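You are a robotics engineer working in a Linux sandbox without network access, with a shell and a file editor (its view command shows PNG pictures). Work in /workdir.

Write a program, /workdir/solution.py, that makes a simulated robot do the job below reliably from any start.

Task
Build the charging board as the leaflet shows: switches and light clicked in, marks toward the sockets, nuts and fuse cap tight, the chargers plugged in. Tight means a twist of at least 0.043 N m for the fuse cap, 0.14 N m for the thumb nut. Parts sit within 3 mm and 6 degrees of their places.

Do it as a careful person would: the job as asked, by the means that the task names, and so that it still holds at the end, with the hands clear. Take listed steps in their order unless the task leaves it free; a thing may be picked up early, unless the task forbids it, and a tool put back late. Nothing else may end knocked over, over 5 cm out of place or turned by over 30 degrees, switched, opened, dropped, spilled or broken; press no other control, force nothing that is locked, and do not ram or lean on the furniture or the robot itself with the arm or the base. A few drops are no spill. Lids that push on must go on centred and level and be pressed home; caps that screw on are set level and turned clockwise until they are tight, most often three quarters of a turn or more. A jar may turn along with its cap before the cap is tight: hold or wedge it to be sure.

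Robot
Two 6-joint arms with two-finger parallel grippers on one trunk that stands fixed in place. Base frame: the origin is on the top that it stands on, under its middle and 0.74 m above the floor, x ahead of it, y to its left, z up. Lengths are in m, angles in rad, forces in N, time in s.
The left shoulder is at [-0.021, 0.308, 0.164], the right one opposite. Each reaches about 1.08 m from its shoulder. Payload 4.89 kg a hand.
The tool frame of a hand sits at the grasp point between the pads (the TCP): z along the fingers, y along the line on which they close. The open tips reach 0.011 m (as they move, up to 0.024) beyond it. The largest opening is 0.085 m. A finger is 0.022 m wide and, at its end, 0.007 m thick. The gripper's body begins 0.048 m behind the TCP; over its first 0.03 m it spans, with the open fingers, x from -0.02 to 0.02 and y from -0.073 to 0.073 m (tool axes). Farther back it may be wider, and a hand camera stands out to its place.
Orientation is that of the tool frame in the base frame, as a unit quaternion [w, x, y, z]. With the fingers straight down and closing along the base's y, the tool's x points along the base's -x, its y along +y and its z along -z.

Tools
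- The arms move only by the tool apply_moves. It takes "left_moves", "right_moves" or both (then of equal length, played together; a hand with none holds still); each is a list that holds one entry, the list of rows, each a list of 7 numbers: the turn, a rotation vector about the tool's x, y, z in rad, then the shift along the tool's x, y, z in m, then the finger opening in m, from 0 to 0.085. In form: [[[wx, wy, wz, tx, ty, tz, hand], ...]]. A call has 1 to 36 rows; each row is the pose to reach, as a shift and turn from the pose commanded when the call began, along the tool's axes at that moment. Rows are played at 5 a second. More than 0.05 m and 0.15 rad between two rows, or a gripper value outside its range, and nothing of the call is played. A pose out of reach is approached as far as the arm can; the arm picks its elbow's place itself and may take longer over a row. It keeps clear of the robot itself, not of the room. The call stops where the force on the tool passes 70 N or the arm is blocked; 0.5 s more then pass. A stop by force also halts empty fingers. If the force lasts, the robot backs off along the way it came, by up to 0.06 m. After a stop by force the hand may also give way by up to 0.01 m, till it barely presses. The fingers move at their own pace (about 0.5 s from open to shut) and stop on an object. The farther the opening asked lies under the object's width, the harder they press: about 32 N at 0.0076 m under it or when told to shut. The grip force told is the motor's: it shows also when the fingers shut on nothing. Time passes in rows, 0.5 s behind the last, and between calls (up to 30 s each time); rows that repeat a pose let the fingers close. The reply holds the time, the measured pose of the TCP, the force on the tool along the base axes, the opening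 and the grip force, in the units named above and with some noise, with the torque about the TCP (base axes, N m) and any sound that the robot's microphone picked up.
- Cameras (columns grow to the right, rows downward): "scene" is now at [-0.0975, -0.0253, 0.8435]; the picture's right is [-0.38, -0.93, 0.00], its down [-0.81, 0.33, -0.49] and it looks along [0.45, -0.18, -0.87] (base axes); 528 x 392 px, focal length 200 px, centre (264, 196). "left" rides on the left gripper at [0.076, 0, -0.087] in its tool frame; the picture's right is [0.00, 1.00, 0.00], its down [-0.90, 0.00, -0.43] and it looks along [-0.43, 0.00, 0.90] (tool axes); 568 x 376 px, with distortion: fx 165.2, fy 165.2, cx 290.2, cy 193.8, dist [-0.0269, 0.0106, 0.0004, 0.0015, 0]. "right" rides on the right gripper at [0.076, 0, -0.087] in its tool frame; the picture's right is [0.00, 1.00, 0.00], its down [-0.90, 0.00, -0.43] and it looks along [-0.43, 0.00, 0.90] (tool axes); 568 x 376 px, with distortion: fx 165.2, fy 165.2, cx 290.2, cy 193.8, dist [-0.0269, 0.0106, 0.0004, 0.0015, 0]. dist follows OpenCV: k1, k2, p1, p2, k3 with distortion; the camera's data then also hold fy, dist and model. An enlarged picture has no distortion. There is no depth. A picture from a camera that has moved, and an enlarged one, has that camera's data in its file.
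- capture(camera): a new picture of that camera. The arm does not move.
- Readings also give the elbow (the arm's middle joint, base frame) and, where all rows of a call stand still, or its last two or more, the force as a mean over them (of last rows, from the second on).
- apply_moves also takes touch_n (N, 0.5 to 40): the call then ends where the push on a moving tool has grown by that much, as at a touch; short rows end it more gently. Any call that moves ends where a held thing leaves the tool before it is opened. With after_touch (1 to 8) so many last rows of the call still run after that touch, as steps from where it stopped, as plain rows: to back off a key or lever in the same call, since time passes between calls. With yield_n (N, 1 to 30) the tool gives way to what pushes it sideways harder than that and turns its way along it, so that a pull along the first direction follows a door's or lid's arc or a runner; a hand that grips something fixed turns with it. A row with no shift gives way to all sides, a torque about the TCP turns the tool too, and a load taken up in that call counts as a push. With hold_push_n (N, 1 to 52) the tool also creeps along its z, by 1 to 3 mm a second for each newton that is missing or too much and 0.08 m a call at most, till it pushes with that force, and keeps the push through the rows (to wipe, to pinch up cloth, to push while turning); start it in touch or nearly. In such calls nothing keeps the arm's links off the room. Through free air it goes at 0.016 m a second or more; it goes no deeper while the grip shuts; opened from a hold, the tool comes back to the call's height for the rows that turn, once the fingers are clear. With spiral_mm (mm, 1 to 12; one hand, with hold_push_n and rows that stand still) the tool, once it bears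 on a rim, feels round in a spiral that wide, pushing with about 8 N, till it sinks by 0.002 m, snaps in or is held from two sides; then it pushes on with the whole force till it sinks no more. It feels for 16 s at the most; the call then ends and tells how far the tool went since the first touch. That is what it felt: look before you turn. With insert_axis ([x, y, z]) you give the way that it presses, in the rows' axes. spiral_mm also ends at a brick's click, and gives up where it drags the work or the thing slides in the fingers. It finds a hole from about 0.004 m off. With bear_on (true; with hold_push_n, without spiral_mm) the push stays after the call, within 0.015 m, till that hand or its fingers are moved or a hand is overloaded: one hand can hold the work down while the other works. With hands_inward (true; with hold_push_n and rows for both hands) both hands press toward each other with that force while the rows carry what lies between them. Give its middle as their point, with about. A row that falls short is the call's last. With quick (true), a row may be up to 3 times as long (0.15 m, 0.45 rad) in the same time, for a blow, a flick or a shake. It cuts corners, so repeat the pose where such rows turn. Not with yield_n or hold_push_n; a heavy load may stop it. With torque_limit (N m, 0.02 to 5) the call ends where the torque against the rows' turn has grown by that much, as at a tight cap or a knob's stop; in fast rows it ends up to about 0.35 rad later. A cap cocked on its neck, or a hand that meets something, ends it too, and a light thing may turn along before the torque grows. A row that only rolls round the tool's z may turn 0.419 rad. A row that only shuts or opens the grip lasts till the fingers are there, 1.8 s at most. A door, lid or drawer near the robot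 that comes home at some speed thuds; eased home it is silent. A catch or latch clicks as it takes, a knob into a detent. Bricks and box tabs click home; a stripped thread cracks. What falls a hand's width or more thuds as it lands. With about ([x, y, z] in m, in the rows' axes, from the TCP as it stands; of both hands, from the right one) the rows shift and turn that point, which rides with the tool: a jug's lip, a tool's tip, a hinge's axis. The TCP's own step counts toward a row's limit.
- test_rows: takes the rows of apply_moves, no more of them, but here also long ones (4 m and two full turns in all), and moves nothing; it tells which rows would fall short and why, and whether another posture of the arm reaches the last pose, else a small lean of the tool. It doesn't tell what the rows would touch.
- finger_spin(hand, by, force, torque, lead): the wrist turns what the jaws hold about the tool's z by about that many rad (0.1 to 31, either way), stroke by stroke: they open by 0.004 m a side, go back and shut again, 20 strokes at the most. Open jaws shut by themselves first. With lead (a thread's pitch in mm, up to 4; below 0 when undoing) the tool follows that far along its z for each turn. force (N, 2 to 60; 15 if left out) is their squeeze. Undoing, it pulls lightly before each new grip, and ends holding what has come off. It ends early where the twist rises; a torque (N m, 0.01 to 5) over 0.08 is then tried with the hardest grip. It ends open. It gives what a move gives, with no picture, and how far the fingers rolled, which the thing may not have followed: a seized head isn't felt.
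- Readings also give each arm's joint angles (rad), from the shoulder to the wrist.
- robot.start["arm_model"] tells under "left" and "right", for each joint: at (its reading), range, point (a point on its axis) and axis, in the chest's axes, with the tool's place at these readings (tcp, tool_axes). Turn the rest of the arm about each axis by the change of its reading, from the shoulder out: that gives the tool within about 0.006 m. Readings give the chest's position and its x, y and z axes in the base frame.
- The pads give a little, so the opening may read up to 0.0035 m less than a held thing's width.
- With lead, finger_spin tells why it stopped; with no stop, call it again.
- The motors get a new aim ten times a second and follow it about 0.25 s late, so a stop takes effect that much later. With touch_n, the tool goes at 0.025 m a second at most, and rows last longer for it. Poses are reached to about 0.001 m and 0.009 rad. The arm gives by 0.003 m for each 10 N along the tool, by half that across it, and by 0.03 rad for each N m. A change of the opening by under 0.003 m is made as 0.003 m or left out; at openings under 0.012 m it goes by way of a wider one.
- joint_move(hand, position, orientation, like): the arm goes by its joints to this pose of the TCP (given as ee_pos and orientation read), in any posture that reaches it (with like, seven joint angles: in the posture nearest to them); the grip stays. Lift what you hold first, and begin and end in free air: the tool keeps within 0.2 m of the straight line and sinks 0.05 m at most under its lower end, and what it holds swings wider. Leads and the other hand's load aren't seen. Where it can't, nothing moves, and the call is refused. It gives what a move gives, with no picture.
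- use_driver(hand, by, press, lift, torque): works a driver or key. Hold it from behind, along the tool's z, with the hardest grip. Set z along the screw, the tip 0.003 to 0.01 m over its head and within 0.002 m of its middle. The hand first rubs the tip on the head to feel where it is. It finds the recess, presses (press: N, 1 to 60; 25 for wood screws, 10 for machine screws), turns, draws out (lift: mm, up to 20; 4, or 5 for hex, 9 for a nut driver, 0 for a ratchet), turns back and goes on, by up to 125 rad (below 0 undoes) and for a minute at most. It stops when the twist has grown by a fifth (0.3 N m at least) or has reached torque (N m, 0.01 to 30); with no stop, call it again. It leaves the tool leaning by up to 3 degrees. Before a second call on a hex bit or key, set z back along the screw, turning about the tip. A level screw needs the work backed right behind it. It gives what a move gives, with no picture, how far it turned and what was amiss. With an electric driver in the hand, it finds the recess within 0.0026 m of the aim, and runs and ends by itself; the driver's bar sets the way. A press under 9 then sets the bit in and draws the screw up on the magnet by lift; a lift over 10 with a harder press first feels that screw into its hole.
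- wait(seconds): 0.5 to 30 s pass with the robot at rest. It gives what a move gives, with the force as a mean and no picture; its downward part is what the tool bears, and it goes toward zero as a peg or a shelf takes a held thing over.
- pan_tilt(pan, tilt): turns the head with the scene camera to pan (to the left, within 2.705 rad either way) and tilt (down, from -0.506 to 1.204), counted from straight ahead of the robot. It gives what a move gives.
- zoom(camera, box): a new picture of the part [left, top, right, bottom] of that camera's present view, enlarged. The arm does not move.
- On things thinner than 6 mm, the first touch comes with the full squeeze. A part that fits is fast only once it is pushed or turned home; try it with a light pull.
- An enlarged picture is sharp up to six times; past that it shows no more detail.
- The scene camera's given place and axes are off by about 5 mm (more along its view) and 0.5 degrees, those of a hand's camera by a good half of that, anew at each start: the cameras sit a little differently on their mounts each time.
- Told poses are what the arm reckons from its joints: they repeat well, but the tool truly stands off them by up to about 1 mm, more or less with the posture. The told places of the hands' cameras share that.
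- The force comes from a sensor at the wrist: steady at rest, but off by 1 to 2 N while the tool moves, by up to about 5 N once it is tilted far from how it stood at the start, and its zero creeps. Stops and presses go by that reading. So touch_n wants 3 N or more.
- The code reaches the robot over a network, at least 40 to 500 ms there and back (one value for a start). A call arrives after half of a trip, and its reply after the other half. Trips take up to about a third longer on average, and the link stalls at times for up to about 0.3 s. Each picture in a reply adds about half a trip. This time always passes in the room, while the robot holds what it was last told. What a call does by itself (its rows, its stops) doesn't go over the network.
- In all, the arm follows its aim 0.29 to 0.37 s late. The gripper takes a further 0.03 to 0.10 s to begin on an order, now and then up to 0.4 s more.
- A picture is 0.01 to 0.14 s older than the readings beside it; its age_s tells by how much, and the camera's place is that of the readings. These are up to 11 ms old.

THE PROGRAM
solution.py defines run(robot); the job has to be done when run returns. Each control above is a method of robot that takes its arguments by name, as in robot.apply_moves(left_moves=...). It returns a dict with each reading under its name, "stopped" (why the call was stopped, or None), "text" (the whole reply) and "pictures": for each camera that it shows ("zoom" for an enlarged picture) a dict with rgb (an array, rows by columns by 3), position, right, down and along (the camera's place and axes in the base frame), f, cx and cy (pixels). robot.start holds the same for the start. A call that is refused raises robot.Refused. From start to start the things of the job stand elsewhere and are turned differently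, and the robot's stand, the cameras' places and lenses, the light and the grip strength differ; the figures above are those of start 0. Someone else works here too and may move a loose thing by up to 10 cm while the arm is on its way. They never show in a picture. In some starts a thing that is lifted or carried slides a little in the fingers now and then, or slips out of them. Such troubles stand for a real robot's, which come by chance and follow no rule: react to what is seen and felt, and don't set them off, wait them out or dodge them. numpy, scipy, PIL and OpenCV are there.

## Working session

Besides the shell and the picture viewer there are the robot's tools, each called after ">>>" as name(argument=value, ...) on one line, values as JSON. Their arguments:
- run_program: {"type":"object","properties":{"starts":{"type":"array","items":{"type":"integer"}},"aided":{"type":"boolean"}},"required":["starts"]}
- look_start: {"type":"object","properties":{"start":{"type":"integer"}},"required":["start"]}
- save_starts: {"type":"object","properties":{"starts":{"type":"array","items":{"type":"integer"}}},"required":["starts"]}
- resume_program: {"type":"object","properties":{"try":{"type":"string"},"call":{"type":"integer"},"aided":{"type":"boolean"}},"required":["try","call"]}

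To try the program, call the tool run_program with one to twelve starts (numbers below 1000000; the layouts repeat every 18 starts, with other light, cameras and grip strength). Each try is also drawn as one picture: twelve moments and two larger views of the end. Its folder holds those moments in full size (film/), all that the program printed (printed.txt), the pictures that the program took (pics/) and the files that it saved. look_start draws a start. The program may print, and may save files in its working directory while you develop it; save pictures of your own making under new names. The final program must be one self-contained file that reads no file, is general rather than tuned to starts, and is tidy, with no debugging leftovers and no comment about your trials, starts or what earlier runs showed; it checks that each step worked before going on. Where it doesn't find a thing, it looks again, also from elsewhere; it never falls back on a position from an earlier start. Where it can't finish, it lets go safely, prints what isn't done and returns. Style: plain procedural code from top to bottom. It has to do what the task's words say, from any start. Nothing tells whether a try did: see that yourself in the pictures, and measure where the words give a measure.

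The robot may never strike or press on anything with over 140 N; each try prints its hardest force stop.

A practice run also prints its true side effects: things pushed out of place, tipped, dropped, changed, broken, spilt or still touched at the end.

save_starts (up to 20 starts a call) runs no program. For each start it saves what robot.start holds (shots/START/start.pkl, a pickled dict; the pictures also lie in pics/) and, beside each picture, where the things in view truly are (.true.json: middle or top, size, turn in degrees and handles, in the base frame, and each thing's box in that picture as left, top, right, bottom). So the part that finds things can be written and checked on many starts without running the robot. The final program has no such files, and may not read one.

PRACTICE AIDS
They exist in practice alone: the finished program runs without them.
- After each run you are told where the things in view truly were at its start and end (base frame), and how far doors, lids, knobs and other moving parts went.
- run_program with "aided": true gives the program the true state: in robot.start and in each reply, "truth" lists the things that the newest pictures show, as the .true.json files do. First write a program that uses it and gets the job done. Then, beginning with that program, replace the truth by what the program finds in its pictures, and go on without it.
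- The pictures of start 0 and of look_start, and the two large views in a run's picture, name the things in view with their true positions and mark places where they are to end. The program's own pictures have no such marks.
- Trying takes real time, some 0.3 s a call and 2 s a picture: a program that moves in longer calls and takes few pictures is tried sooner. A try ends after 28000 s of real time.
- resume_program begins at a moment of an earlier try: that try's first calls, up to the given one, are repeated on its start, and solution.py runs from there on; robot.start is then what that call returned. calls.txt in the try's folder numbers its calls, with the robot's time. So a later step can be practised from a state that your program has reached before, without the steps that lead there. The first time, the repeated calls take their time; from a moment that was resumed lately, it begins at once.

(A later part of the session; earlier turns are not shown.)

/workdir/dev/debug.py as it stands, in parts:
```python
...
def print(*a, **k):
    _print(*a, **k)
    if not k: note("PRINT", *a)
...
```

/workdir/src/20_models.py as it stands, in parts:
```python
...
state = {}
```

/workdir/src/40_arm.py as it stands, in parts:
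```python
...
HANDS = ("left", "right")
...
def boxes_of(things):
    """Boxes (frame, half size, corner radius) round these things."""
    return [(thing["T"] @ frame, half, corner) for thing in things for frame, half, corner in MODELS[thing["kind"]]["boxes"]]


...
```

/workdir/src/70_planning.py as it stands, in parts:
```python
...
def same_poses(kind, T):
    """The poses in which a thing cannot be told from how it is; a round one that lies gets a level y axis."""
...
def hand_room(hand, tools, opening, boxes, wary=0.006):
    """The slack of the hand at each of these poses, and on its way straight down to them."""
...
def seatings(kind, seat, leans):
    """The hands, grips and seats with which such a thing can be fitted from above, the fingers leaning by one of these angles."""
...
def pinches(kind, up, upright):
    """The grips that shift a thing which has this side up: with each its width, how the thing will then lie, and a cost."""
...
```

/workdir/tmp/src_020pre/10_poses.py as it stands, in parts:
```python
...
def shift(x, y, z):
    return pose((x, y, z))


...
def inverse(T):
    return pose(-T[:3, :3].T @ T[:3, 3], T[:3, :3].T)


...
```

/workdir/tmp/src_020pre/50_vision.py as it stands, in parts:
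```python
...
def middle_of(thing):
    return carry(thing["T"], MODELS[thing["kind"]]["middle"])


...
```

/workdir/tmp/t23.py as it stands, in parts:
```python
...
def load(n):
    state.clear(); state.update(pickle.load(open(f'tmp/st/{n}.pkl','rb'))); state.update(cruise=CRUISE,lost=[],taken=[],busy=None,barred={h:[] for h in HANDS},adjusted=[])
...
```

```bash
cd /workdir && cat src/75_handling.py src/80_fitting.py src/90_run.py
```

```text
# ---------------------------------------------------------------- taking and setting down

NUDGE = 0.055


def look_at(thing, move):
    """Bring a hand over a thing, for this move if there is one, and see how the thing lies; gives the hand, if it got there."""
    hand, goal = (move["hand"], move["pick"]) if move else best_view(middle_of(thing), 0.13)
    if hand not in state["adjusted"]:
        adjust_camera(hand)
    state["opening"][hand] = max(move["opening"], 0.045) if move else WIDEST
    if not get_over(hand, goal, 0.03 if move else 0):
        return None
    picture = inspect(hand, thing.get("on", thing))
    if not picture or ("on" in thing and support(picture, thing, state["things"]) < 0.5):
        missed = thing if picture else thing.get("on", thing)
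        state["gone"].append(missed)
        lose(missed)
        find_missing(wide_view(hand), 6)
        raise RuntimeError(f"the {thing['kind']} is not where it was seen")
    return hand


def nudge(thing):
    """Push a thing that no grip reaches toward free room, with shut fingers."""
    middle, others, body = middle_of(thing), boxes_of(all_but(thing)), load_balls(thing["kind"], thing["T"])
    pushes = []
    for way, hand in product(drum(0, 0, (2000, 0))[::2], HANDS):
        gaps = box_gaps(np.array([body + (*way * k, 0) for k in np.linspace(0, NUDGE, 5)]), others + MAST, 0.08)
        if gaps[1:].min() > min(gaps[0], 0.004) and inside_table(middle + NUDGE * way) > 0.06:
            behind = middle * (1, 1, 0) + way * (((outline(thing) - middle) @ way).min() - 0.022) + 0.009 * EZ
            starts = pointing(behind, tip_reach(0), (0, 0.45))
            room = hand_room(hand, starts, 0, boxes_of(state["things"]), 0.0)
            for T, room_ in zip(starts[room > 0], room[room > 0]):
                stroke = line(T, pose(way * (NUDGE + 0.012)) @ T)
                stances = postures(hand, stroke)
                room_ = min(room_, slack(hand, stances, hand_balls(0), others, stump(other(hand)), FINGER_ROOM).min())
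                if room_ > 0:
                    cost = 3 * discomfort(room_) + 0.3 * effort(stances[0], posture(hand)) - 200 * gaps[-1] + 20 * T[2, 2]
                    pushes.append((cost + 10 * (hand not in state["adjusted"]), hand, T, stroke, way))
    if not pushes:
        raise RuntimeError(f"no grip is free on the {thing['kind']}")
    _, hand, start, stroke, way = min(pushes, key=lambda push: push[0])
    state["opening"][hand] = 0.0
    if get_over(hand, start):
        if lower(hand, start) < 0.003:
            play(hand, stroke, touch_n=8.0)
            place(thing, pose(way * max((tool(hand) - start)[:3, 3] @ way - 0.012, 0)) @ thing["T"])
            play(hand, line(tool(hand), pose(-0.006 * way) @ tool(hand)))
        lift(hand, 0.04)


def get_ready(thing, move, seat):
    """Bring a hand right over a thing, with a fresh look at it; gives the move for which it is then ready."""
    for _ in range(8):
        hand = look_at(thing, move)
        move = plan(thing, seat)
        if hand and not move:
            nudge(thing)
            move = plan(thing, seat)
        elif move and move["hand"] == hand:
            distance, angle = apart(tool(hand), raised(move["pick"], tool(hand)[2, 3] - move["pick"][2, 3]))
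            if distance < 0.02 and angle < 0.3:
                if accepted(hand, descent(hand, move["pick"])):
                    return move
                move = plan(thing, seat)
    raise RuntimeError(f"no hand gets at the {thing['kind']}")


def take_up(thing, move):
    """Grip the thing under the hand."""
    hand = move["hand"]
    state["opening"][hand] = move["opening"]
    if lower(hand, move["pick"]) > 0.003:
        lift(hand, 0.04)
        raise RuntimeError(f"something is in the way at the {thing['kind']}")
    set_fingers(hand, 0)
    if not -0.004 < gap(hand) - move["width"] < 0.002:
        set_fingers(hand, move["opening"])
        lift(hand, 0.04)
        raise RuntimeError(f"the fingers missed the {thing['kind']}")
    grip = move["grip"].copy()
    grip[::2, 3] = (inverse(tool(hand)) @ move["pick"] @ grip)[::2, 3]
    if thing.pop("on", None):
        state["gone"].append(dict(thing))
    thing.update(grip=grip, T=tool(hand) @ grip, move=move)
    state["held"][hand] = thing
    fit([take(hand, outline(thing, 0.015))], [(thing, in_hand(hand, 0.0001, 0.004))], 0.002, all_but(thing))


def still_held(hand):
    return gap(hand) > 0.6 * state["held"][hand]["move"]["width"]


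def let_go(hand, play_):
    """Open the fingers by so much and draw them up off the thing."""
    thing = state["held"].pop(hand)
    set_fingers(hand, max(thing["move"]["width"], gap(hand)) + play_)
    play(hand, line(tool(hand), raised(tool(hand), 0.045)))


def in_hand(hand, slide, swing):
    """The freedom of a held thing, which may have slid and swung between the pads; the fuse shows too little of that."""
    freedom = np.diag([max(slide, 0.002), 0.001, slide, 0.003, swing, 0.005]) @ np.kron(np.eye(2), tool(hand)[:3, :3].T)
    return freedom[1:2] if state["held"][hand]["kind"] == "fuse" else freedom


def sight(hand, move):
    """Look at the held thing and at what it goes onto, and note how both truly lie; tells whether the first is seen well."""
    thing, carrier = state["held"][hand], move["carrier"]
    picture = take(hand, np.vstack([outline(thing, 0.015), outline(dict(thing, T=end_pose(move)), 0.035)]))
    if not still_held(hand):
        raise RuntimeError(f"the {thing['kind']} has slipped out")
    before, others = thing["T"], all_but(thing)
    fit([picture], [(thing, in_hand(hand, 0.0001, 0.004))], 0.002, others)
    unslid, borne_out = thing["T"], support(picture, thing, others)
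    if thing["kind"] != "fuse" and (apart(before, unslid)[0] > 0.001 or borne_out < 0.6):
        place(thing, before)
        place(thing, scan(picture, thing, in_hand(hand, 0.012, 0.35)[::2], 0.001, others))
        fit([picture], [(thing, in_hand(hand, 0.003, 0.1))], 0.002, others)
        if support(picture, thing, others) < borne_out + 0.05:
            place(thing, unslid)
    if carrier and not follow_up(picture, carrier, 0.004):
        if carrier is not board():
            lose(carrier)
        raise RuntimeError(f"the {carrier['kind']} is not where it was seen")
    return support(picture, thing, others) > 0.6


def aim(move):
    """The tool's pose with which the held thing is where it is to end."""
    return end_pose(move) @ inverse(state["held"][move["hand"]]["grip"])


def set_down(move):
    """Carry the held thing to its resting place and leave it there; if it has swung out of sight, it may touch early."""
    hand = move["hand"]
    travel(hand, aim(move))
    early = 0.014 if sight(hand, move) else 0.045
    goal = raised(aim(move), -0.002)
    if lower(hand, goal, 3.0) > 0.005 and lower(hand, goal, 3.0) > early:
        state["taken"].append(end_pose(move)[:3, 3])
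        raise RuntimeError("the resting place is taken")
    thing = state["held"][hand]
    let_go(hand, 0.012)
    place(thing, end_pose(move))


def put_back(hand):
    """Leave what a hand holds where it was taken from, or else on what lies under it."""
    thing = state["held"][hand]
    spot_ = thing["move"]["pick"]
    try:
        if still_held(hand):
            travel(hand, spot_)
    except RuntimeError:
        spot_ = raised(tool(hand), -tool(hand)[2, 3])
    if still_held(hand):
        lower(hand, raised(spot_, -0.002), 3.0)
    if not still_held(hand):
        lose(thing)
    let_go(hand, 0.012)


# ---------------------------------------------------------------- fitting parts to the board

# For each part: how high over its seat it is clear of the board (mm), how high it stands once it has entered (mm),
# and the push (N) that takes it home.
FITS = {"socket": (18, 0, 8), "main switch": (18, 13.5, 25), "small switch": (18, 13.5, 25), "pilot light": (18, 13, 22),
        "cover": (11, 0, 0), "thumb nut": (10, 5.8, 4), "fuse": (9, 0, 0), "fuse cap": (13, 4.5, 4),
        **dict.fromkeys(CHARGERS, (22, 12.5, 30))}
CLICKING = ("main switch", "small switch", "pilot light") + CHARGERS
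# The fingers have no room at the seats of these, which slide the last bit by themselves.
SLIDES = {"cover": 0.007, "fuse": 0.008}


def height_left(move):
    """How far the held thing stands above its seat."""
    return tool(move["hand"])[2, 3] - aim(move)[2, 3]


def press(move, force, **options):
    """Push the held thing straight down, and note if it clicks."""
    hand = move["hand"]
    play(hand, [tool(hand)] * 10, hold_push_n=force, insert_axis=(-tool(hand)[2, :3]).tolist(), **options)
    move["clicked"] = "snap" in state["reply"]["text"] or move.get("clicked", False)


def enter(move, clear, entered):
    """Line the held thing up over its seat and feel it in."""
    hand = move["hand"]
    travel(hand, raised(aim(move), clear + 0.01))
    sight(hand, move)
    for spiral in (3, 4, 5):
        lower(hand, raised(aim(move), clear + 0.003))
        sight(hand, move)
        if apart(state["held"][hand]["grip"], move["grip"])[1] > 0.17:
            raise RuntimeError("it has swung in the fingers")
        lower(hand, raised(aim(move), -0.003), 4.0)
        if entered + 0.002 < height_left(move) < clear + 0.003:
            press(move, 8, spiral_mm=spiral)
        if height_left(move) < entered + 0.002 and still_held(hand):
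            return
        play(hand, line(tool(hand), raised(tool(hand), max(clear + 0.004 - height_left(move), 0.004))))
    raise RuntimeError("it does not go in")


def tighten(move, entered, pitch, lead, torque):
    """Screw the held thing down, the fingers centred on its thread; tells whether it came tight at the thread's end."""
    hand, home = move["hand"], end_pose(move) @ inverse(move["grip"])
    for _ in range(6):
        upright = turn(np.cross(EZ, tool(hand)[:3, 2])) @ tool(hand)[:3, :3]
        centred = pose(home[:3, 3] + max(entered - lead * MM * move.get("turns", 0), 0) * EZ, upright)
        distance, angle = apart(tool(hand), centred)
        if distance > 0.001 or angle > 0.025:
            set_fingers(hand, move["width"] + 0.01)
            play(hand, [centred] * 2)
        reply = call("finger_spin", hand=hand, by=12.0, force=20.0, torque=torque, lead=lead)
        state["opening"][hand] = gap(hand)
        move["turns"] = move.get("turns", 0) + float(re.search(r"rolled: (-?[\d.]+)", reply["text"])[1]) / (2 * PI)
        if reply["stopped"]:
            return "rose to the torque" in reply["text"] and move["turns"] * pitch * MM > 0.6 * entered
    return False


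def standing_proud(hand, thing, seat):
    """Look at a part on the board: how far its highest point is over its place, or None if it is not seen there."""
    base = board()
    play(hand, line(tool(hand), raised(tool(hand), 0.01)) * 3, 0.06)
    place(thing, base["T"] @ seat)
    picture = take(hand, outline(thing, 0.03))
    follow_up(picture, base, 0.002)
    place(thing, base["T"] @ seat)
    trial = dict(thing, T=scan(picture, thing, np.array([[0, 0, 0.016, 0, 0, 0]]), 0.0005, all_but(thing)))
    tilt = min(0.01, 0.0004 / MODELS[thing["kind"]]["radius"])
    fit([picture], [(trial, np.diag([0.0003, 0.0003, 0.005, tilt, tilt, tilt]))], 0.002, all_but(thing))
    if support(picture, trial, all_but(thing)) < 0.5:
        return None
    return (outline(trial) - outline(thing))[:, 2].max()


def grip_again(thing, move, height):
    """Take hold of a part that stands this high over its seat."""
    hand = move["hand"]
    state["opening"][hand] = move["width"] + RELEASE
    lower(hand, raised(end_pose(move) @ inverse(move["grip"]), height))
    set_fingers(hand, 0)
    thing["grip"], state["held"][hand] = move["grip"], thing


def fit_in(move):
    """Bring the held thing to its seat and push or screw it home; tells whether it is felt, heard or seen to be there."""
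    hand = move["hand"]
    thing = state["held"][hand]
    kind = thing["kind"]
    clear, entered, force = np.array(FITS[kind]) * (MM, MM, 1)
    enter(move, clear, entered)
    felt = False
    for harder in (1, 1.3, 1.6):
        if force:
            press(move, force * harder)
        left = max(height_left(move), 0)
        felt |= tighten(move, entered, *THREADS[kind]) if kind in THREADS else move["clicked"] if kind in CLICKING else left < 0.002
        let_go(hand, RELEASE)
        proud = standing_proud(hand, thing, raised(move["target"], -SLIDES.get(kind, 0)))
        seen = proud is not None and proud < 0.0018 + 0.018 * MODELS[kind]["radius"]
        if felt and (seen or proud is None) or not force or harder == 1.6:
            break
        grip_again(thing, move, left if proud is None else max(proud, 0))
    thing["on"] = board()
    return felt or (seen and kind not in THREADS)


# ---------------------------------------------------------------- the job

# The leaflet's steps: each part and where the hand leaves it on the base (mm).
STEPS = [("socket", (x, 33, 18)) for x in COLUMNS] + [("main switch", (-112, -37, 18))]
STEPS += [("small switch", (x, -37, 18)) for x in COLUMNS] + [("pilot light", (-157, -45, 18)), ("cover", (0, 0, 43))]
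STEPS += [("thumb nut", (x, y, 44)) for x, y in STUDS] + [("fuse", (*HOLDER, 40)), ("fuse cap", (*HOLDER, 45))]
STEPS += [(kind, (x, 33, 48)) for kind, x in zip(CHARGERS + CHARGERS[::-1], COLUMNS)]


def attempt(action, *arguments):
    """What the action gives; or None if it runs into trouble, and the hands are then emptied."""
    try:
        return action(*arguments)
    except (RuntimeError, state["robot"].Refused) as trouble:
        print(f"  trouble: {trouble}")
        for hand in list(state["held"]):
            put_back(hand)
        return None


def choose(kind, seat):
    """The loose thing of this kind to take next, and its first move if one is free."""
    things = sorted(loose(kind), key=lambda thing: thing.get("tries", 0) + np.linalg.norm(thing["T"][:3, 3] - board()["T"][:3, 3]))
    for thing in things:
        move = plan(thing, seat)
        if move:
            return thing, move
    return things[0], None


def bring_home(kind, seat):
    """Find such a part, turn it upright if need be, and fit it; tells whether it is in its seat."""
    if kind in CHARGERS:
        search("rack")
    if not search(kind):
        return False
    thing, move = choose(kind, seat)
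    thing["tries"] = thing.get("tries", 0) + 1
    for _ in range(4):
        move = get_ready(thing, move, seat)
        take_up(thing, move)
        if move["final"]:
            return fit_in(move)
        set_down(move)
        move = plan(thing, seat)
    raise RuntimeError(f"the {kind} does not come upright")


def do_step(kind, seat):
    """Fit one part, looking over the table anew if that keeps going wrong; tells whether it worked."""
    print(f"{kind} at {seat[:2]} mm")
    for tries in range(10):
        if tries % 3 == 0:
            state["barred"] = {hand: [] for hand in HANDS}
        if tries % 3 == 2:
            attempt(survey)
        outcome = attempt(bring_home, kind, shift(*MM * np.array(seat)))
        if outcome is not None:
            return outcome
    return False


def run(robot):
    begin(robot)
    left = list(STEPS)
    if search("base"):
        while left and do_step(*left[0]):
            left.pop(0)
    for hand in HANDS:
        attempt(back_off, hand)
    print("not done: " + ", ".join(kind for kind, _ in left) if left else "the board is built")
```

```bash
cd /workdir && export OMP_NUM_THREADS=1 OPENBLAS_NUM_THREADS=1 && cat dev/debug.py dev/e7.py dev/fast.py dev/off.py build.sh; cat tmp/dry.py; cat tmp/t41.py
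```

```text
# ---------------------------------------------------------------- dev hooks
import pickle, time, copy, traceback
np.set_printoptions(precision=4, suppress=True, linewidth=170)
DEV = {"n": 0, "t0": time.time(), "truth": {}}
_call = call
def call(control, **arguments):
    t = time.time()
    r = _call(control, **arguments)
    short = {k: (len(v[0]) if k.endswith("_moves") else v) for k, v in arguments.items()}
    extra = ""
    for h in HANDS:
        if (h + "_moves" in arguments or arguments.get("hand") == h) and control != "test_rows":
            extra = f"p={np.array(r[h+'_ee_pos'])} F={r[h+'_contact_force']} M={r[h+'_moment']} o={r[h+'_opening']} g={r[h+'_gripper_force']}"
    known = ("time_s", "left_", "right_", "chest", "head")
    words = " | ".join(l for l in r["text"].splitlines() if l.strip() and not l.startswith(known) and "joints allow a turn" not in l)
    DEV["n"] += 1
    with open("log.txt", "a") as f:
        f.write(f"[{DEV['n']}] t={r['time_s']} real={time.time()-DEV['t0']:.0f} {control} {short} {extra} {'STOP '+str(r['stopped']) if r['stopped'] else ''} {words[:700] if control not in ('zoom','capture') else ''}\n")
    if r.get("truth"):
        DEV["truth_now"] = r["truth"]
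    return r
def note(*a):
    with open("log.txt", "a") as f:
        print("   ", *a, file=f)
def dump(name, **what):
    st = {k: v for k, v in state.items() if k not in ("robot", "reply", "overview")}
    st["reply"] = {k: v for k, v in state["reply"].items() if k != "pictures"}
    def slim(p):
        return dict(p, root=None, rgb=cv2.imencode(".png", np.clip(p["rgb"], 0, 255).round().astype(np.uint8))[1], robot=cv2.imencode(".png", (p["robot"] * 5000).astype(np.uint16))[1], tones=None, grain=None)
    what = {k: slim(v) if isinstance(v, dict) and "rgb" in v else v for k, v in what.items()}
    pickle.dump(dict(what, state=st, truth=DEV.get("truth_now")), open(name + ".pkl", "wb"))

def rel(T, to=None):
    L = T if to is None else inverse(to) @ T
    return f"{(L[:3,3]*1e3).round(2)} rot {np.degrees(turn_vector(L)).round(2)}"
def draw(p, things=None):
    im = np.clip(p["rgb"], 0, 255).astype(np.uint8).copy()
    im = cv2.resize(im, None, fx=1.5, fy=1.5, interpolation=cv2.INTER_CUBIC)
    for t in (state["things"] if things is None else things):
        P, _, st = visible_edges(p, t, state["things"], most=1500)
        for (u, v), s in zip(project(p, carry(t["T"], P)), st):
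            cv2.circle(im, (int(round((u + .5) * 1.5 - .5)), int(round((v + .5) * 1.5 - .5))), 0, (0, 255, 0) if np.linalg.norm(s) > 1.5 else (255, 0, 255), -1)
    return im
def show(name, p=None):
    t = time.process_time()
    cv2.imwrite(f"{DEV['n']:04d}_{name}.jpg", draw(DEV["picture"] if p is None else p)[..., ::-1])
_take = take
def take(hand, points):
    DEV["picture"] = _take(hand, points)
    return DEV["picture"]
_inspect = inspect
def inspect(hand, thing):
    before = thing["T"]; st = copy.deepcopy(state["things"]); DEV["picture"] = None
    ok = _inspect(hand, thing)
    note("inspect", thing["kind"], bool(ok), "at", middle_of(thing), "up", thing["T"][2, :3].round(1), "moved", rel(thing["T"], before), "sup %.2f" % support(DEV["picture"], thing, state["things"]))
    show("inspect"); dump(f"{DEV['n']:04d}_inspect", picture=DEV["picture"], before=st, index=[t is thing for t in state["things"]].index(True))
    return ok
_sight = sight
def sight(hand, move):
    thing = state["held"][hand]; g = thing["grip"]; c = move["carrier"] and move["carrier"]["T"]; st = copy.deepcopy(state["things"])
    try:
        return _sight(hand, move)
    finally:
        note("sight", thing["kind"], "in hand", rel(thing["grip"] @ inverse(g), None), "sup %.2f" % support(DEV["picture"], thing, state["things"]),
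             "" if c is None else "carrier moved " + rel(move["carrier"]["T"], c) + " sup %.2f" % support(DEV["picture"], move["carrier"], state["things"]))
        show("sight"); dump(f"{DEV['n']:04d}_sight", picture=DEV["picture"], before=st, move=move)
_plan = plan
def plan(thing, seat):
    t = time.process_time(); m = _plan(thing, seat)
    note("plan", thing["kind"], middle_of(thing), "%.1fs" % (time.process_time() - t), m and (m["hand"], "FINAL" if m["final"] else end_pose(m)[:3, 3].round(3).tolist(), "tilt %.0f" % np.degrees(np.arccos(-m["pick"][2, 2].clip(-1, 1))), "up then %.0f" % end_pose(m)[2, 2], "w %.0f o %.0f cost %.1f" % (m["width"] * 1e3, m["opening"] * 1e3, m["cost"])))
    return m
_adjust = adjust_camera
def adjust_camera(hand):
    _adjust(hand)
    note("mount", hand, rel(state["mount"][hand]), "scene", rel(state["mount"]["scene"]), "base", rel(of_kind("base")[0]["T"]))
    show("adjust")
_survey = survey
def survey():
    _survey()
    note("survey missing", {k: COUNTS[k] - len(of_kind(k)) for k in COUNTS if len(of_kind(k)) < COUNTS[k]})
    show("survey", state["overview"]); dump(f"{DEV['n']:04d}_survey", picture=state["overview"])
def checkpoint(name):
    st = {k: v for k, v in state.items() if k not in ("robot", "reply")}
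    st["overview"] = dict(st["overview"], rgb=None, root=None, tones=None, grain=None, robot=st["overview"]["robot"].astype(np.float16)) if state["adjusted"] else st["overview"]
    st["reply"] = {k: v for k, v in state["reply"].items() if k != "pictures"}
    pickle.dump(dict(state=st, n=DEV["n"], pictures=state["robot"].start["pictures"]), open(f"cp_{name}.pkl", "wb")); note("CHECKPOINT", name, "call", DEV["n"])
def resume(robot, f):
    d = pickle.load(open(f, "rb")); state.update(d["state"]); state["robot"] = robot; DEV["n"] = d["n"]
    robot.start["pictures"] = d["pictures"]; state["overview"]["robot"] = np.float32(state["overview"]["robot"])
_fit = fit
def fit(pictures, loose, error, others, mount=0.0):
    if mount and len(pictures) > 1:
        dump(f"{DEV['n']:04d}_bundle", **{f"p{i}": p for i, p in enumerate(pictures)})
    _fit(pictures, loose, error, others, mount)

def true_near(thing):
    c = [t for t in DEV.get("truth_now") or [] if t["name"].split()[-1] in thing["kind"] or t["name"].split()[0] in thing["kind"]]
    if not c: return ""
    t = min(c, key=lambda t: np.linalg.norm(t["centre"] - middle_of(thing)))
    return f"TRUE d={((t['centre'] - middle_of(thing)) * 1e3).round(1)} z={t['foot_top_z']} tilt={t['tilt']}"
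_proud = standing_proud
def standing_proud(hand, thing, seat):
    r = _proud(hand, thing, seat)
    note("proud", thing["kind"], r and round(r * 1e3, 1), "sup %.2f" % support(DEV["picture"], thing, state["things"]), true_near(thing))
    show("done"); dump(f"{DEV['n']:04d}_done", picture=DEV["picture"], index=[t is thing for t in state["things"]].index(True), seat=seat)
    return r
_press = press
def press(m, force, **options):
    r = _press(m, force, **options)
    note("off", rel(state["held"][m["hand"]]["T"], end_pose(m)))
    return r
_lower = lower
def lower(hand, goal, touch=5.0):
    r = _lower(hand, goal, touch)
    if hand in state["held"] and state["reply"]["stopped"]:
        note("off", rel(state["held"][hand]["T"], end_pose(state["held"][hand]["move"])))
    return r
_take_up = take_up
def take_up(thing, m):
    _take_up(thing, m)
    note("took", thing["kind"], "in hand", rel(thing["grip"] @ inverse(m["grip"])), "sup %.2f" % support(DEV["picture"], thing, state["things"]), true_near(thing))
    show("took"); dump(f"{DEV['n']:04d}_took", picture=DEV["picture"])
_find_missing = find_missing
def find_missing(picture, tries):
    n = list(state["things"]); _find_missing(picture, tries)
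    if picture["camera"] != "scene":
        note("found", [(t["kind"], middle_of(t).round(3).tolist()) for t in state["things"] if not any(t is o for o in n)])
        show("wide", picture); dump(f"{DEV['n']:04d}_wide", picture=picture, before=n)
_print = print
def print(*a, **k):
    _print(*a, **k)
    if not k: note("PRINT", *a)
_do_step = do_step
def do_step(*step):
    i = STEPS.index(step); note("STEP", i, step); checkpoint(str(i))
    try:
        return _do_step(*step)
    except Exception:
        note("CRASH", traceback.format_exc()); raise
_nudge = nudge
def nudge(thing):
    a = middle_of(thing); dump(f"{DEV['n']:04d}_nudge", index=[t is thing for t in state["things"]].index(True)); _nudge(thing); note("nudged", thing["kind"], a, middle_of(thing))
_attempt = attempt
def attempt(action, *arguments):
    if DEV.get("troubles", 0) >= 5 and action in (bring_home, survey):
        return False
    r = _attempt(action, *arguments)
    if r is None and action is bring_home:
        DEV["troubles"] = DEV.get("troubles", 0) + 1
    return r
def run(robot):
    begin(robot)
    search("base")
    failed = 0
    for step in STEPS:
        DEV["troubles"] = 0
        try:
            ok = do_step(*step)
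        except Exception as e:
            print("crash", repr(e)); ok = False
            for hand in list(state["held"]):
                thing = state["held"][hand]; let_go(hand, 0.01); forget(thing)
        if not ok:
            print("FAILED", step); failed += 1
        if failed >= 3 or state["reply"]["time_s"] > 1900:
            break
    for hand in HANDS:
        attempt(back_off, hand)
_tighten = tighten
def tighten(move, entered, pitch, lead, torque):
    return True if pitch < 1.5 else _tighten(move, entered, pitch, lead, torque)
_proud2 = standing_proud
def standing_proud(hand, thing, seat):
    r = _proud2(hand, thing, seat)
    return 0 if thing["kind"] == "thumb nut" else r
# offline helpers: exec the sources
import glob,pickle,sys,time,json,types,os
for _f in sorted(glob.glob('/workdir/src/*.py')): exec(compile(open(_f).read(),_f,'exec'))
np.set_printoptions(precision=4, suppress=True, linewidth=170)
def start(i):
    r=types.SimpleNamespace(start=pickle.load(open(f'/workdir/shots/{i}/start.pkl','rb'))); begin(r); return r
def sv(f,im): cv2.imwrite(f,np.clip(im,0,255).astype(np.uint8)[...,::-1])
def tiles(ims,n):
    H=max(i.shape[0] for i in ims); W=max(i.shape[1] for i in ims)
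    ims=[np.pad(np.clip(i,0,255).astype(np.uint8),((0,H-i.shape[0]),(0,W-i.shape[1]),(0,0))) for i in ims]
    ims=ims+[0*ims[0]]*(-len(ims)%n)
    return np.vstack([np.hstack(ims[i:i+n]) for i in range(0,len(ims),n)])
def restore(f):
    d=pickle.load(open(f,'rb')); state.clear(); state.update(d['state'])
    for k,v in d.items():
        if isinstance(v,dict) and 'rgb' in v:
            v['rgb']=cv2.imdecode(v['rgb'],-1); v['robot']=cv2.imdecode(v['robot'],-1).astype(np.float32)/5000
            v['root']=cv2.GaussianBlur(np.sqrt(v['rgb'].astype(np.float32)),(0,0),0.9); v.pop('tones',None); v.pop('grain',None)
    return d
def draw(p,things=None,scale=1,label=True):
    im=cv2.resize(np.clip(p['rgb'],0,255).astype(np.uint8),None,fx=scale,fy=scale,interpolation=cv2.INTER_CUBIC)
    for t in (state['things'] if things is None else things):
        P,Tn,st=visible_edges(p,t,state["things"],most=1500)
        if not len(P): continue
        for (u,v),s in zip(project(p,carry(t['T'],P)),st):
            cv2.circle(im,(int(round((u+.5)*scale-.5)),int(round((v+.5)*scale-.5))),0,(0,255,0) if np.linalg.norm(s)>1.5 else (255,0,255),-1)
        if label:
            u,v=project(p,middle_of(t))*scale
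            cv2.putText(im,t['kind'][:7],(int(u)-15,int(v)+int(32*scale)),0,0.4,(255,255,0))
    return im
NAMES={'charging board base':'base','socket module':'socket','board cover':'cover','phone charger':'charger'}
def true_things(i):
    seen={}
    for f in glob.glob(f'/workdir/shots/{i%18}/pics/*.true.json'):
        for t in json.load(open(f))['things']: seen[(t['name'],tuple(t['centre']))]=t
    return list(seen.values())
def draw_support(p,thing,scale=1):
    im=cv2.resize(np.clip(p['rgb'],0,255).astype(np.uint8),None,fx=scale,fy=scale,interpolation=cv2.INTER_CUBIC)
    edges=visible_edges(p,thing,all_but(thing)); clear=np.linalg.norm(edges[2],axis=1)>2.5
    if not len(clear): return im
    sc=p["f"]/np.linalg.norm(thing["T"][:3,3]-view(p)[:3,3]); allowed=max(1.0,max(0.5*MM,0.007*MODELS[thing["kind"]]["radius"])*sc)
    _,o,s=find_edges(p,thing['T'],edges,np.ceil(2*allowed))
    for (u,v),c,a,b in zip(project(p,carry(thing['T'],edges[0])),clear,o,s):
        col=(120,120,255) if not c else (0,255,0) if abs(a)<allowed and b>0.2 else (255,255,0) if b>0.2 else (255,0,0)
        cv2.circle(im,(int(round((u+.5)*scale-.5)),int(round((v+.5)*scale-.5))),1,col,-1)
    return im
def crop(im,p,thing,scale=1,m=25):
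    px=project(p,outline(thing))*scale; a=np.maximum(px.min(0)-m,0).astype(int); b=(px.max(0)+m).astype(int); return im[a[1]:b[1],a[0]:b[0]]
#!/bin/bash
# build.sh            -> final solution.py ; build.sh dev/a.py dev/b.py -> dev build with these appended
cd /workdir; cat src/*.py "$@" > solution.py; python -m py_compile solution.py && wc -l solution.py
exec(open('/workdir/dev/off.py').read())
import os
cv2.setNumThreads(1)
V=os.environ.get('V')
class Fake:
    class Refused(Exception): pass
    def __init__(s): s.T=dict(state['tool']); s.o=dict(state['opening']); s.w=0; s.rows=0
    def reply(s):
        r={'text':'snap','stopped':None}
        for h in HANDS:
            x,y,z,w=Rotation.from_matrix(s.T[h][:3,:3]).as_quat(); r.update({h+'_ee_pos':s.T[h][:3,3],h+'_orientation':[w,x,y,z],h+'_opening':s.o[h]})
        return r
    def apply_moves(s,**k):
        for h in HANDS:
            if h+'_moves' in k:
                row=np.array(k[h+'_moves'][0][-1]); s.T[h]=s.T[h]@pose(row[3:6],turn(row[:3])); s.o[h]=row[6] or s.w; s.rows+=len(k[h+'_moves'][0])+3
        return s.reply()
    def test_rows(s,**k): return s.reply()
    def finger_spin(s,**k): return dict(s.reply(),stopped='x',text='rose to the torque fingers rolled: 40.0')
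inspect=lambda h,t:True
sight=lambda h,m:None
take=lambda *a:None
fit=lambda *a,**k:None
def standing_proud(h,t,seat): place(t,board()['T']@seat); return 0
support=lambda *a:1
survey=lambda:None
_print=print
def print(*a,**k):
    if ' at (' not in str(a[0]): _print(*a,**k)
def adjust_camera(h): state['adjusted'].append(h)
def search(kind): return bool(loose(kind))
_plan=plan
def plan(thing,seat):
    t=time.process_time(); key=(id(thing),thing['T'].tobytes(),seat.tobytes(),len(state['barred']['left']),len(state['barred']['right']),thing.get('tries'))
    if key not in memo:
        m=memo[key]=_plan(thing,seat); dt=time.process_time()-t; T['plan']+=dt
        if V or not m or dt>8: print('   plan',thing['kind'],middle_of(thing).round(3),'%.1fs'%dt,m and (m["hand"], "FINAL" if m["final"] else end_pose(m)[:3, 3].round(3).tolist(), "tilt %.0f" % np.degrees(np.arccos(-m["pick"][2, 2].clip(-1, 1))), "up then %.0f" % end_pose(m)[2, 2], "w %.0f o %.0f cost %.1f" % (m["width"] * 1e3, m["opening"] * 1e3, m["cost"])),flush=True)
    m=memo[key]
    if m: state['robot'].w=m['width']
    return m
_travel=travel
def travel(h,g,*a):
    t=time.process_time()
    try: _travel(h,g,*a)
    finally:
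        dt=time.process_time()-t; T['travel']+=dt
        if dt>6: print('   travel',h,g[:3,3].round(3),'%.1fs'%dt,flush=True)
_fw=find_way
def find_way(a,b,room,sp):
    t=time.process_time(); r=_fw(a,b,room,sp); dt=time.process_time()-t
    if dt>2 or (r is None and len(sp)>2):
        print('     way',a.round(2),b.round(2),(room(np.array([a,b]))*1e3).round(1),r and len(r),'%.1fs'%dt,'L',posture('left').round(2),'R',posture('right').round(2),flush=True)
        if dt>5 and os.environ.get('STOP'): pickle.dump(dict(state={k:v for k,v in state.items() if k!='robot'},a=a,b=b),open('tmp/st/way.pkl','wb')); sys.exit()
    return r
_take_up=take_up
def take_up(thing,m):
    _take_up(thing,m); T['picks']+=1; T[m['hand']]+=1
_nudge=nudge
def nudge(thing):
    t=time.process_time(); a=middle_of(thing)
    try: _nudge(thing)
    except RuntimeError:
        pickle.dump(dict(state={k:v for k,v in state.items() if k!='robot'},thing=thing),open(f'tmp/st/fail_{n}_{thing["kind"].replace(" ","")}.pkl','wb')); raise EOFError('no plan')
    print('   nudge',thing['kind'],a.round(3),middle_of(thing).round(3),'%.1fs'%(time.process_time()-t),flush=True)
for n in map(int,sys.argv[1:]):
    state.clear(); state.update(pickle.load(open(f'tmp/st/{n}.pkl','rb'))); state.update(cruise=CRUISE,lost=[],taken=[],gone=[],busy=None,barred={h:[] for h in HANDS},adjusted=[]); state['fuse in stand']=True
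    for t in of_kind('fuse cap'): t['T']=shift(*t['T'][:2,3],0)
    for h in HANDS:
        if posture(h)[0]>1.3: state['tool'][h]=arm(h,np.array([0.0,0.4,0.4,0,PI/2,0]))[0][0]
    state['robot']=Fake(); memo={}; T=dict(plan=0,travel=0,picks=0,left=0,right=0); print('layout',n,flush=True)
    for step in STEPS:
        try: ok=do_step(*step)
        except EOFError as e: ok=False; print('  ',e)
        if not ok:
            print('   FAILED',step,flush=True)
            for t in loose(step[0])[:1]: t['T']=board()['T']@shift(*MM*np.array(step[1])); t['on']=board()
    print('  done',{k:round(v) for k,v in T.items()},'rows s',state['robot'].rows/5,flush=True)
exec(open('/workdir/dev/off.py').read())
for f in sys.argv[1:]:
    d=restore(f); hand=list(state['held'])[0]; th=state['held'][hand]; move=th['move']
    goal=aim(move)
    balls=np.vstack([hand_balls(gap(hand)), load_balls(th['kind'], th['grip'])]); boxes=boxes_of(all_but(th)); beside=stump(other(hand))
    room=lambda p: transit_slack(hand,p,balls,boxes,beside)
    first,last=rise(hand,tool(hand),room),rise(hand,goal,room)
    P=postures(hand,[first,last]); print(f,hand,'\n',P,room(P), 'barred',state['barred'][hand])
    way=between(*P); print('straight',room(way[::max(len(way)//12,1)]).round(3))
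    for sp in ((0.3,1,2),(3,),(4,)):
        t=time.time(); w=find_way(*P,room,sp); print(sp,None if w is None else len(w), '%.1fs'%(time.time()-t))
        if w: print(np.array(w))
```

```bash
cd /workdir && export OMP_NUM_THREADS=1 OPENBLAS_NUM_THREADS=1 && ./build.sh dev/debug.py dev/e7.py && (time python tmp/t41.py runs/021_start47/0526_took.pkl runs/021_start47/056?_took.pkl runs/021_start48/03[2-9]?_took.pkl) 2>&1 | tail -30
```

```text
2256 solution.py
straight [ 0.002  0.001  0.    -0.    -0.001 -0.001 -0.001 -0.007 -0.001 -0.     0.     0.001  0.002]
(0.3, 1, 2) 3 0.1s
[[ 2.1216  0.3582  0.1076  0.4352  2.2552 -0.9383]
 [ 1.8753  0.3403  0.1333  0.0836  2.2811 -0.2535]
 [ 1.4137  0.3399  0.1077 -0.4815  2.2178  0.8566]]
(3,) 3 0.1s
[[ 2.1216  0.3582  0.1076  0.4352  2.2552 -0.9383]
 [ 1.6686  0.2971  0.153  -0.1354  2.2781  0.056 ]
 [ 1.4137  0.3399  0.1077 -0.4815  2.2178  0.8566]]
(4,) 3 0.1s
[[ 2.1216  0.3582  0.1076  0.4352  2.2552 -0.9383]
 [ 1.6862  0.2829  0.1643 -0.1072  2.2947 -0.0401]
 [ 1.4137  0.3399  0.1077 -0.4815  2.2178  0.8566]]
runs/021_start48/0398_took.pkl left 
 [[ 0.9433  0.3225  0.124   0.0048  1.5688  0.5567]
 [ 1.0894  0.7358  0.122  -0.0012  1.571  -2.8   ]] [0.002  0.0015] barred [array([ 1.2908,  0.5175,  0.0266,  0.2698,  0.8235, -1.9568])]
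straight [0.002 0.002 0.002 0.002 0.002 0.002 0.002 0.002 0.002 0.002 0.002 0.002 0.002 0.002]
(0.3, 1, 2) 2 0.0s
[[ 0.9433  0.3225  0.124   0.0048  1.5688  0.5567]
 [ 1.0894  0.7358  0.122  -0.0012  1.571  -2.8   ]]
(3,) 2 0.0s
[[ 0.9433  0.3225  0.124   0.0048  1.5688  0.5567]
 [ 1.0894  0.7358  0.122  -0.0012  1.571  -2.8   ]]
(4,) 2 0.0s
[[ 0.9433  0.3225  0.124   0.0048  1.5688  0.5567]
 [ 1.0894  0.7358  0.122  -0.0012  1.571  -2.8   ]]

real	0m29.961s
user	0m29.299s
sys	0m0.105s
```

```bash
cd /workdir && export OMP_NUM_THREADS=1 OPENBLAS_NUM_THREADS=1 && sed -i 's/^sight=lambda h,m:None/sight=lambda h,m:True/' tmp/dry.py && (python tmp/t41.py runs/021_start47/0526_took.pkl runs/021_start47/056?_took.pkl runs/021_start48/03[2-9]?_took.pkl 2>&1 | grep -E "^runs|^\(" ) ; (timeout 500 python tmp/dry.py 2 4 11 8 > tmp/dry_a.txt 2>&1 & timeout 500 python tmp/dry.py 12 13 17 14 > tmp/dry_b.txt 2>&1; wait); cat tmp/dry_a.txt tmp/dry_b.txt
```

```text
runs/021_start47/0526_took.pkl left 
(0.3, 1, 2) 3 2.4s
(3,) 3 0.4s
(4,) 3 0.3s
runs/021_start47/0562_took.pkl left 
(0.3, 1, 2) 4 3.9s
(3,) 3 0.6s
(4,) 4 0.5s
runs/021_start48/0322_took.pkl left 
(0.3, 1, 2) 3 2.9s
(3,) 3 0.4s
(4,) 3 0.2s
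runs/021_start48/0334_took.pkl left 
(0.3, 1, 2) 4 4.3s
(3,) 4 0.9s
(4,) 4 0.7s
runs/021_start48/0361_took.pkl left 
(0.3, 1, 2) 4 4.0s
(3,) 4 0.9s
(4,) 4 0.7s
runs/021_start48/0373_took.pkl left 
(0.3, 1, 2) 4 3.8s
(3,) 4 0.9s
(4,) 4 0.6s
runs/021_start48/0385_took.pkl left 
(0.3, 1, 2) 3 0.1s
(3,) 3 0.1s
(4,) 3 0.1s
runs/021_start48/0398_took.pkl left 
(0.3, 1, 2) 2 0.0s
(3,) 2 0.0s
(4,) 2 0.0s
layout 2
   plan small switch [ 0.138 -0.331  0.011] 0.7s None
   plan small switch [ 0.071 -0.3    0.011] 0.6s None
   plan small switch [ 0.138 -0.331  0.011] 0.7s None
   plan small switch [ 0.071 -0.3    0.011] 0.6s None
   plan small switch [ 0.138 -0.331  0.011] 0.7s None
   nudge small switch [ 0.138 -0.331  0.011] [ 0.165 -0.378  0.011] 0.8s
   plan small switch [ 0.071 -0.3    0.011] 0.5s None
   plan small switch [ 0.071 -0.3    0.011] 0.5s None
   nudge small switch [ 0.071 -0.3    0.011] [ 0.126 -0.3    0.011] 0.5s
  done {'plan': 28, 'travel': 3, 'picks': 33, 'left': 6, 'right': 27} rows s 614.6
layout 4
  done {'plan': 26, 'travel': 3, 'picks': 32, 'left': 8, 'right': 24} rows s 566.2
layout 11
   plan small switch [ 0.078 -0.067  0.011] 0.7s None
   plan small switch [ 0.078 -0.067  0.011] 0.7s None
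   plan small switch [ 0.078 -0.067  0.011] 0.8s None
   plan small switch [ 0.078 -0.067  0.011] 0.8s None
   plan small switch [ 0.078 -0.067  0.011] 0.7s None
   nudge small switch [ 0.078 -0.067  0.011] [ 0.133 -0.067  0.011] 1.6s
  done {'plan': 33, 'travel': 3, 'picks': 33, 'left': 4, 'right': 29} rows s 576.4
layout 8
  done {'plan': 25, 'travel': 3, 'picks': 31, 'left': 14, 'right': 17} rows s 566.2
layout 12
     way [ 0.6   0.4   0.5  -0.    1.57 -0.24] [-1.6   0.4   0.5  -0.    1.57 -0.24] [16. 16.] None 2.1s L [1.18 0.58 0.1  0.   1.57 0.42] R [ 0.6   0.4   0.5  -0.    1.57 -0.24]
     way [ 0.6   0.4   0.5  -0.    1.57 -0.24] [-1.6   0.4   0.35 -0.    1.57 -0.24] [16. 16.] None 2.1s L [1.18 0.58 0.1  0.   1.57 0.42] R [ 0.6   0.4   0.5  -0.    1.57 -0.24]
     way [ 0.6   0.4   0.5  -0.    1.57 -0.24] [-1.6   0.4   0.5  -0.    1.57 -0.24] [16. 16.] None 4.2s L [1.18 0.58 0.1  0.   1.57 0.42] R [ 0.6   0.4   0.5  -0.    1.57 -0.24]
     way [ 0.6   0.4   0.5  -0.    1.57 -0.24] [-1.6   0.4   0.35 -0.    1.57 -0.24] [16. 16.] None 4.3s L [1.18 0.58 0.1  0.   1.57 0.42] R [ 0.6   0.4   0.5  -0.    1.57 -0.24]
     way [2.1  0.35 0.11 0.39 2.27 2.14] [0.81 0.79 0.11 0.35 0.85 1.07] [2. 2.] 3 2.7s L [2.1  0.35 0.03 0.39 2.27 2.14] R [ 0.18  0.21  0.1  -0.    1.57  0.94]
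  done {'plan': 29, 'travel': 7, 'picks': 31, 'left': 16, 'right': 15} rows s 555.6
layout 13
   plan main switch [ 0.084 -0.037  0.017] 1.9s None
   plan main switch [ 0.084 -0.037  0.017] 1.9s None
   nudge main switch [ 0.084 -0.037  0.017] [0.112 0.011 0.017] 1.0s
  done {'plan': 32, 'travel': 3, 'picks': 30, 'left': 8, 'right': 22} rows s 538.8
layout 17
  done {'plan': 32, 'travel': 3, 'picks': 33, 'left': 25, 'right': 8} rows s 558.6
layout 14
   plan pilot light [0.214 0.51  0.007] 0.5s None
   plan pilot light [0.214 0.51  0.007] 0.5s None
   no plan
   FAILED ('pilot light', (-157, -45, 18))
  done {'plan': 17, 'travel': 2, 'picks': 26, 'left': 24, 'right': 2} rows s 458.4
```

```bash
cd /workdir && export OMP_NUM_THREADS=1 OPENBLAS_NUM_THREADS=1 && ls tmp/st/ && cat > tmp/t50.py <<'EOF'
exec(open('/workdir/dev/off.py').read())
d=pickle.load(open('tmp/st/fail_14_pilotlight.pkl','rb')); state.update(d['state']); th=d['thing']
print(th['T'])
for t in state['things']:
    if np.linalg.norm(middle_of(t)-middle_of(th))<0.25: print(t['kind'],middle_of(t),t['T'][:3,0])
seat=shift(-0.157,-0.045,0.018)
print(len(seatings('pilot light',seat,(0,))))
for st in (True,False):
    starts=same_poses(th['kind'],th['T'])
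    for (grip,width,rest,cost) in pinches(th['kind'],starts[0][2,:3],st):
        for hand in HANDS[:1]:
            tools=np.array([s@inverse(grip) for s in starts])
            print(st,hand,tools[0][:3,2].round(2),hand_room(hand,tools,width+0.009,boxes_of(state['things']),0.0),hand_room(hand,tools,width+0.009,[],0.0))
EOF
python tmp/t50.py; grep -n "pilot" runs/021_start50/log.txt runs/020_start50/log.txt 2>/dev/null | head -20; ls runs
```

```text
0.jpg
0.pkl
1.jpg
1.pkl
10.jpg
10.pkl
11.jpg
11.pkl
12.jpg
12.pkl
13.jpg
13.pkl
14.jpg
14.pkl
15.jpg
15.pkl
16.jpg
16.pkl
17.jpg
17.pkl
2.jpg
2.pkl
3.jpg
3.pkl
4.jpg
4.pkl
5.jpg
5.pkl
6.jpg
6.pkl
7.jpg
7.pkl
8.jpg
8.pkl
9.jpg
9.pkl
fail_11_blackcharger.pkl
fail_11_smallswitch.pkl
fail_12_fuse.pkl
fail_12_smallswitch.pkl
fail_14_mainswitch.pkl
fail_14_pilotlight.pkl
fail_14_smallswitch.pkl
fail_16_fuse.pkl
fail_2_smallswitch.pkl
fail_3_socket.pkl
fail_5_blackcharger.pkl
fail_7_socket.pkl
way.pkl
[[ 0.      0.8753 -0.4837  0.2226]
 [-0.      0.4837  0.8753  0.4942]
 [ 1.      0.      0.      0.0069]
 [ 0.      0.      0.      1.    ]]
base [0.3308 0.4611 0.028 ] [ 0.5418 -0.8405  0.    ]
socket [0.3911 0.4285 0.033 ] [ 0.5418 -0.8405  0.    ]
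socket [0.4236 0.3781 0.033 ] [ 0.5418 -0.8405  0.    ]
socket [0.3586 0.479  0.033 ] [ 0.5418 -0.8405  0.    ]
socket [0.326  0.5294 0.033 ] [ 0.5418 -0.8405  0.    ]
black charger [0.197  0.3663 0.0206] [-0.  0.  1.]
thumb nut [0.2938 0.2921 0.0085] [ 0.991  -0.1341  0.    ]
small switch [0.2997 0.441  0.035 ] [ 0.5418 -0.8405  0.    ]
small switch [0.3647 0.3402 0.035 ] [ 0.5418 -0.8405  0.    ]
main switch [0.239  0.5352 0.035 ] [ 0.5418 -0.8405  0.    ]
small switch [0.3322 0.3906 0.035 ] [ 0.5418 -0.8405  0.    ]
small switch [0.2672 0.4915 0.035 ] [ 0.5418 -0.8405  0.    ]
pilot light [0.2141 0.5095 0.0069] [ 0. -0.  1.]
0
True left [ 0.34 -0.62 -0.71] [-0.021] [-0.0022]
True left [ 0.29 -0.53 -0.79] [-0.0215] [-0.0045]
True left [ 0.38 -0.69 -0.61] [-1.] [-1.]
True left [ 0.24 -0.44 -0.87] [-0.0222] [-0.0082]
True left [ 0.42 -0.76 -0.5 ] [-1.] [-1.]
True left [ 0.34 -0.62 -0.71] [-0.021] [-0.0095]
True left [ 0.38 -0.69 -0.61] [-0.0221] [-0.0062]
True left [ 0.29 -0.53 -0.79] [-0.0215] [-0.0119]
True left [ 0.42 -0.76 -0.5 ] [-0.0226] [-0.002]
True left [ 0.24 -0.44 -0.87] [-0.0222] [-0.0137]
False left [ 0.34 -0.62 -0.71] [-0.021] [-0.0022]
False left [ 0.29 -0.53 -0.79] [-0.0215] [-0.0045]
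False left [ 0.38 -0.69 -0.61] [-1.] [-1.]
False left [ 0.24 -0.44 -0.87] [-0.0222] [-0.0082]
False left [ 0.42 -0.76 -0.5 ] [-1.] [-1.]
False left [-0.  0. -1.] [-1.] [-1.]
False left [-0.23  0.42 -0.88] [-1.] [-1.]
False left [ 0.23 -0.42 -0.88] [-0.0222] [-0.0058]
False left [-0.35  0.63 -0.7 ] [-0.0211] [-0.0054]
False left [ 0.35 -0.63 -0.7 ] [-0.0212] [-0.0018]
False left [-0.  0. -1.] [-1.] [-1.]
False left [ 0.34 -0.62 -0.71] [-0.021] [-0.0095]
False left [ 0.38 -0.69 -0.61] [-0.0221] [-0.0062]
False left [ 0.29 -0.53 -0.79] [-0.0215] [-0.0119]
False left [ 0.42 -0.76 -0.5 ] [-0.0226] [-0.002]
False left [ 0.24 -0.44 -0.87] [-0.0222] [-0.0137]
False left [-0.  0. -1.] [-1.] [-1.]
False left [ 0.23 -0.42 -0.88] [-0.0222] [-0.0131]
False left [-0.23  0.42 -0.88] [-1.] [-1.]
False left [ 0.35 -0.63 -0.7 ] [-0.0212] [-0.0072]
False left [-0.35  0.63 -0.7 ] [-0.0211] [-0.0054]
False left [-0.  0. -1.] [-1.] [-1.]
runs/021_start50/log.txt:373:    STEP 9 ('pilot light', (-157, -45, 18))
runs/021_start50/log.txt:375:    PRINT pilot light at (-157, -45) mm
runs/021_start50/log.txt:376:    plan pilot light [0.6467 0.2686 0.0069] 2.3s ('left', [0.5, 0.44, 0.007], 'tilt 0', 'up then 0', 'w 14 o 30 cost 0.8')
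runs/021_start50/log.txt:380:    inspect pilot light True at [0.6494 0.2683 0.0069] up [1. 0. 0.] moved [0.   1.31 2.46] rot [ 0.26 -0.    0.  ] sup 1.00
runs/021_start50/log.txt:381:    plan pilot light [0.6494 0.2683 0.0069] 2.2s ('left', [0.5, 0.44, 0.007], 'tilt 0', 'up then 0', 'w 14 o 30 cost -0.9')
runs/021_start50/log.txt:386:    took pilot light in hand [0.13 0.14 0.04] rot [-0.   -0.    0.01] sup 0.98 TRUE d=[ 0.4 -0.1  0. ] z=[0.0, 0.014] tilt=90
runs/021_start50/log.txt:390:    sight pilot light in hand [ 0.01 -0.04 -0.  ] rot [-0.    0.02 -0.01] sup 1.00 
runs/021_start50/log.txt:395:    plan pilot light [0.5123 0.4523 0.0069] 0.9s ('left', [0.34, 0.68, 0.0], 'tilt 60', 'up then 1', 'w 14 o 30 cost 4.5')
runs/021_start50/log.txt:399:    inspect pilot light True at [0.5148 0.4512 0.0069] up [1. 0. 0.] moved [-0.    2.61  0.9 ] rot [0.2 0.  0. ] sup 1.00
runs/021_start50/log.txt:400:    plan pilot light [0.5148 0.4512 0.0069] 0.9s ('left', [0.34, 0.68, 0.0], 'tilt 60', 'up then 1', 'w 14 o 30 cost 3.6')
runs/021_start50/log.txt:405:    took pilot light in hand [ 1.07  0.11 -1.14] rot [-0.02 -0.01  0.03] sup 0.96 TRUE d=[ 0.2 -0.2 -0.5] z=[-0.001, 0.016] tilt=90
runs/021_start50/log.txt:409:    sight pilot light in hand [-0.11 -0.09  0.  ] rot [ 0.01 -0.01 -0.01] sup 0.96 
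runs/021_start50/log.txt:414:    plan pilot light [0.34   0.68   0.0175] 0.1s ('left', 'FINAL', 'tilt 9', 'up then 1', 'w 14 o 30 cost 4.9')
runs/021_start50/log.txt:418:    inspect pilot light True at [0.3395 0.6808 0.0174] up [0. 0. 1.] moved [-0.83 -0.45 -0.  ] rot [ 0.    0.   81.75] sup 1.00
runs/021_start50/log.txt:419:    plan pilot light [0.3395 0.6808 0.0174] 0.1s ('left', 'FINAL', 'tilt 9', 'up then 1', 'w 14 o 30 cost 4.1')
runs/021_start50/log.txt:424:    took pilot light in hand [ 0.13  0.14 -0.15] rot [-0.02 -0.   -0.01] sup 0.98 TRUE d=[0.4 0.4 0.2] z=[0.0, 0.035] tilt=1
runs/021_start50/log.txt:428:    sight pilot light in hand [-0.12  0.   -0.  ] rot [-0.02 -0.   -0.01] sup 0.98 carrier moved [-0.13 -0.74  0.  ] rot [ 0.    0.   -0.16] sup 1.00
runs/021_start50/log.txt:431:    sight pilot light in hand [ 0.01 -0.07 -0.  ] rot [-0.  0. -0.] sup 0.85 carrier moved [-0.05  0.63  0.  ] rot [0.   0.   0.12] sup 1.00
runs/021_start50/log.txt:440:    proud pilot light 0.6 sup 0.96 TRUE d=[-0.  -0.1 -0.5] z=[0.018, 0.053] tilt=1
002_start1
003_start3
004_start3
005_start3
006_start3
007_start3
008_start3
009_start8
009_start9
010_start0
010_start11
010_start5
010_start7
010_start8
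010_start9
011_start5
011_start8
012_start8
013_start5
013_start8
014_start11
014_start5
014_start8
015_start11
015_start5
015_start9
016_start5
017_start19
017_start20
017_start21
017_start22
017_start24
017_start28
017_start30
017_start31
017_start32
017_start33
017_start34
017_start35
018_start0
018_start4
018_start9
019_start36
019_start40
019_start43
019_start45
020_start0
020_start1
020_start2
020_start3
021_start38
021_start47
021_start48
021_start50
022_start0
022_start1
022_start2
022_start3
```

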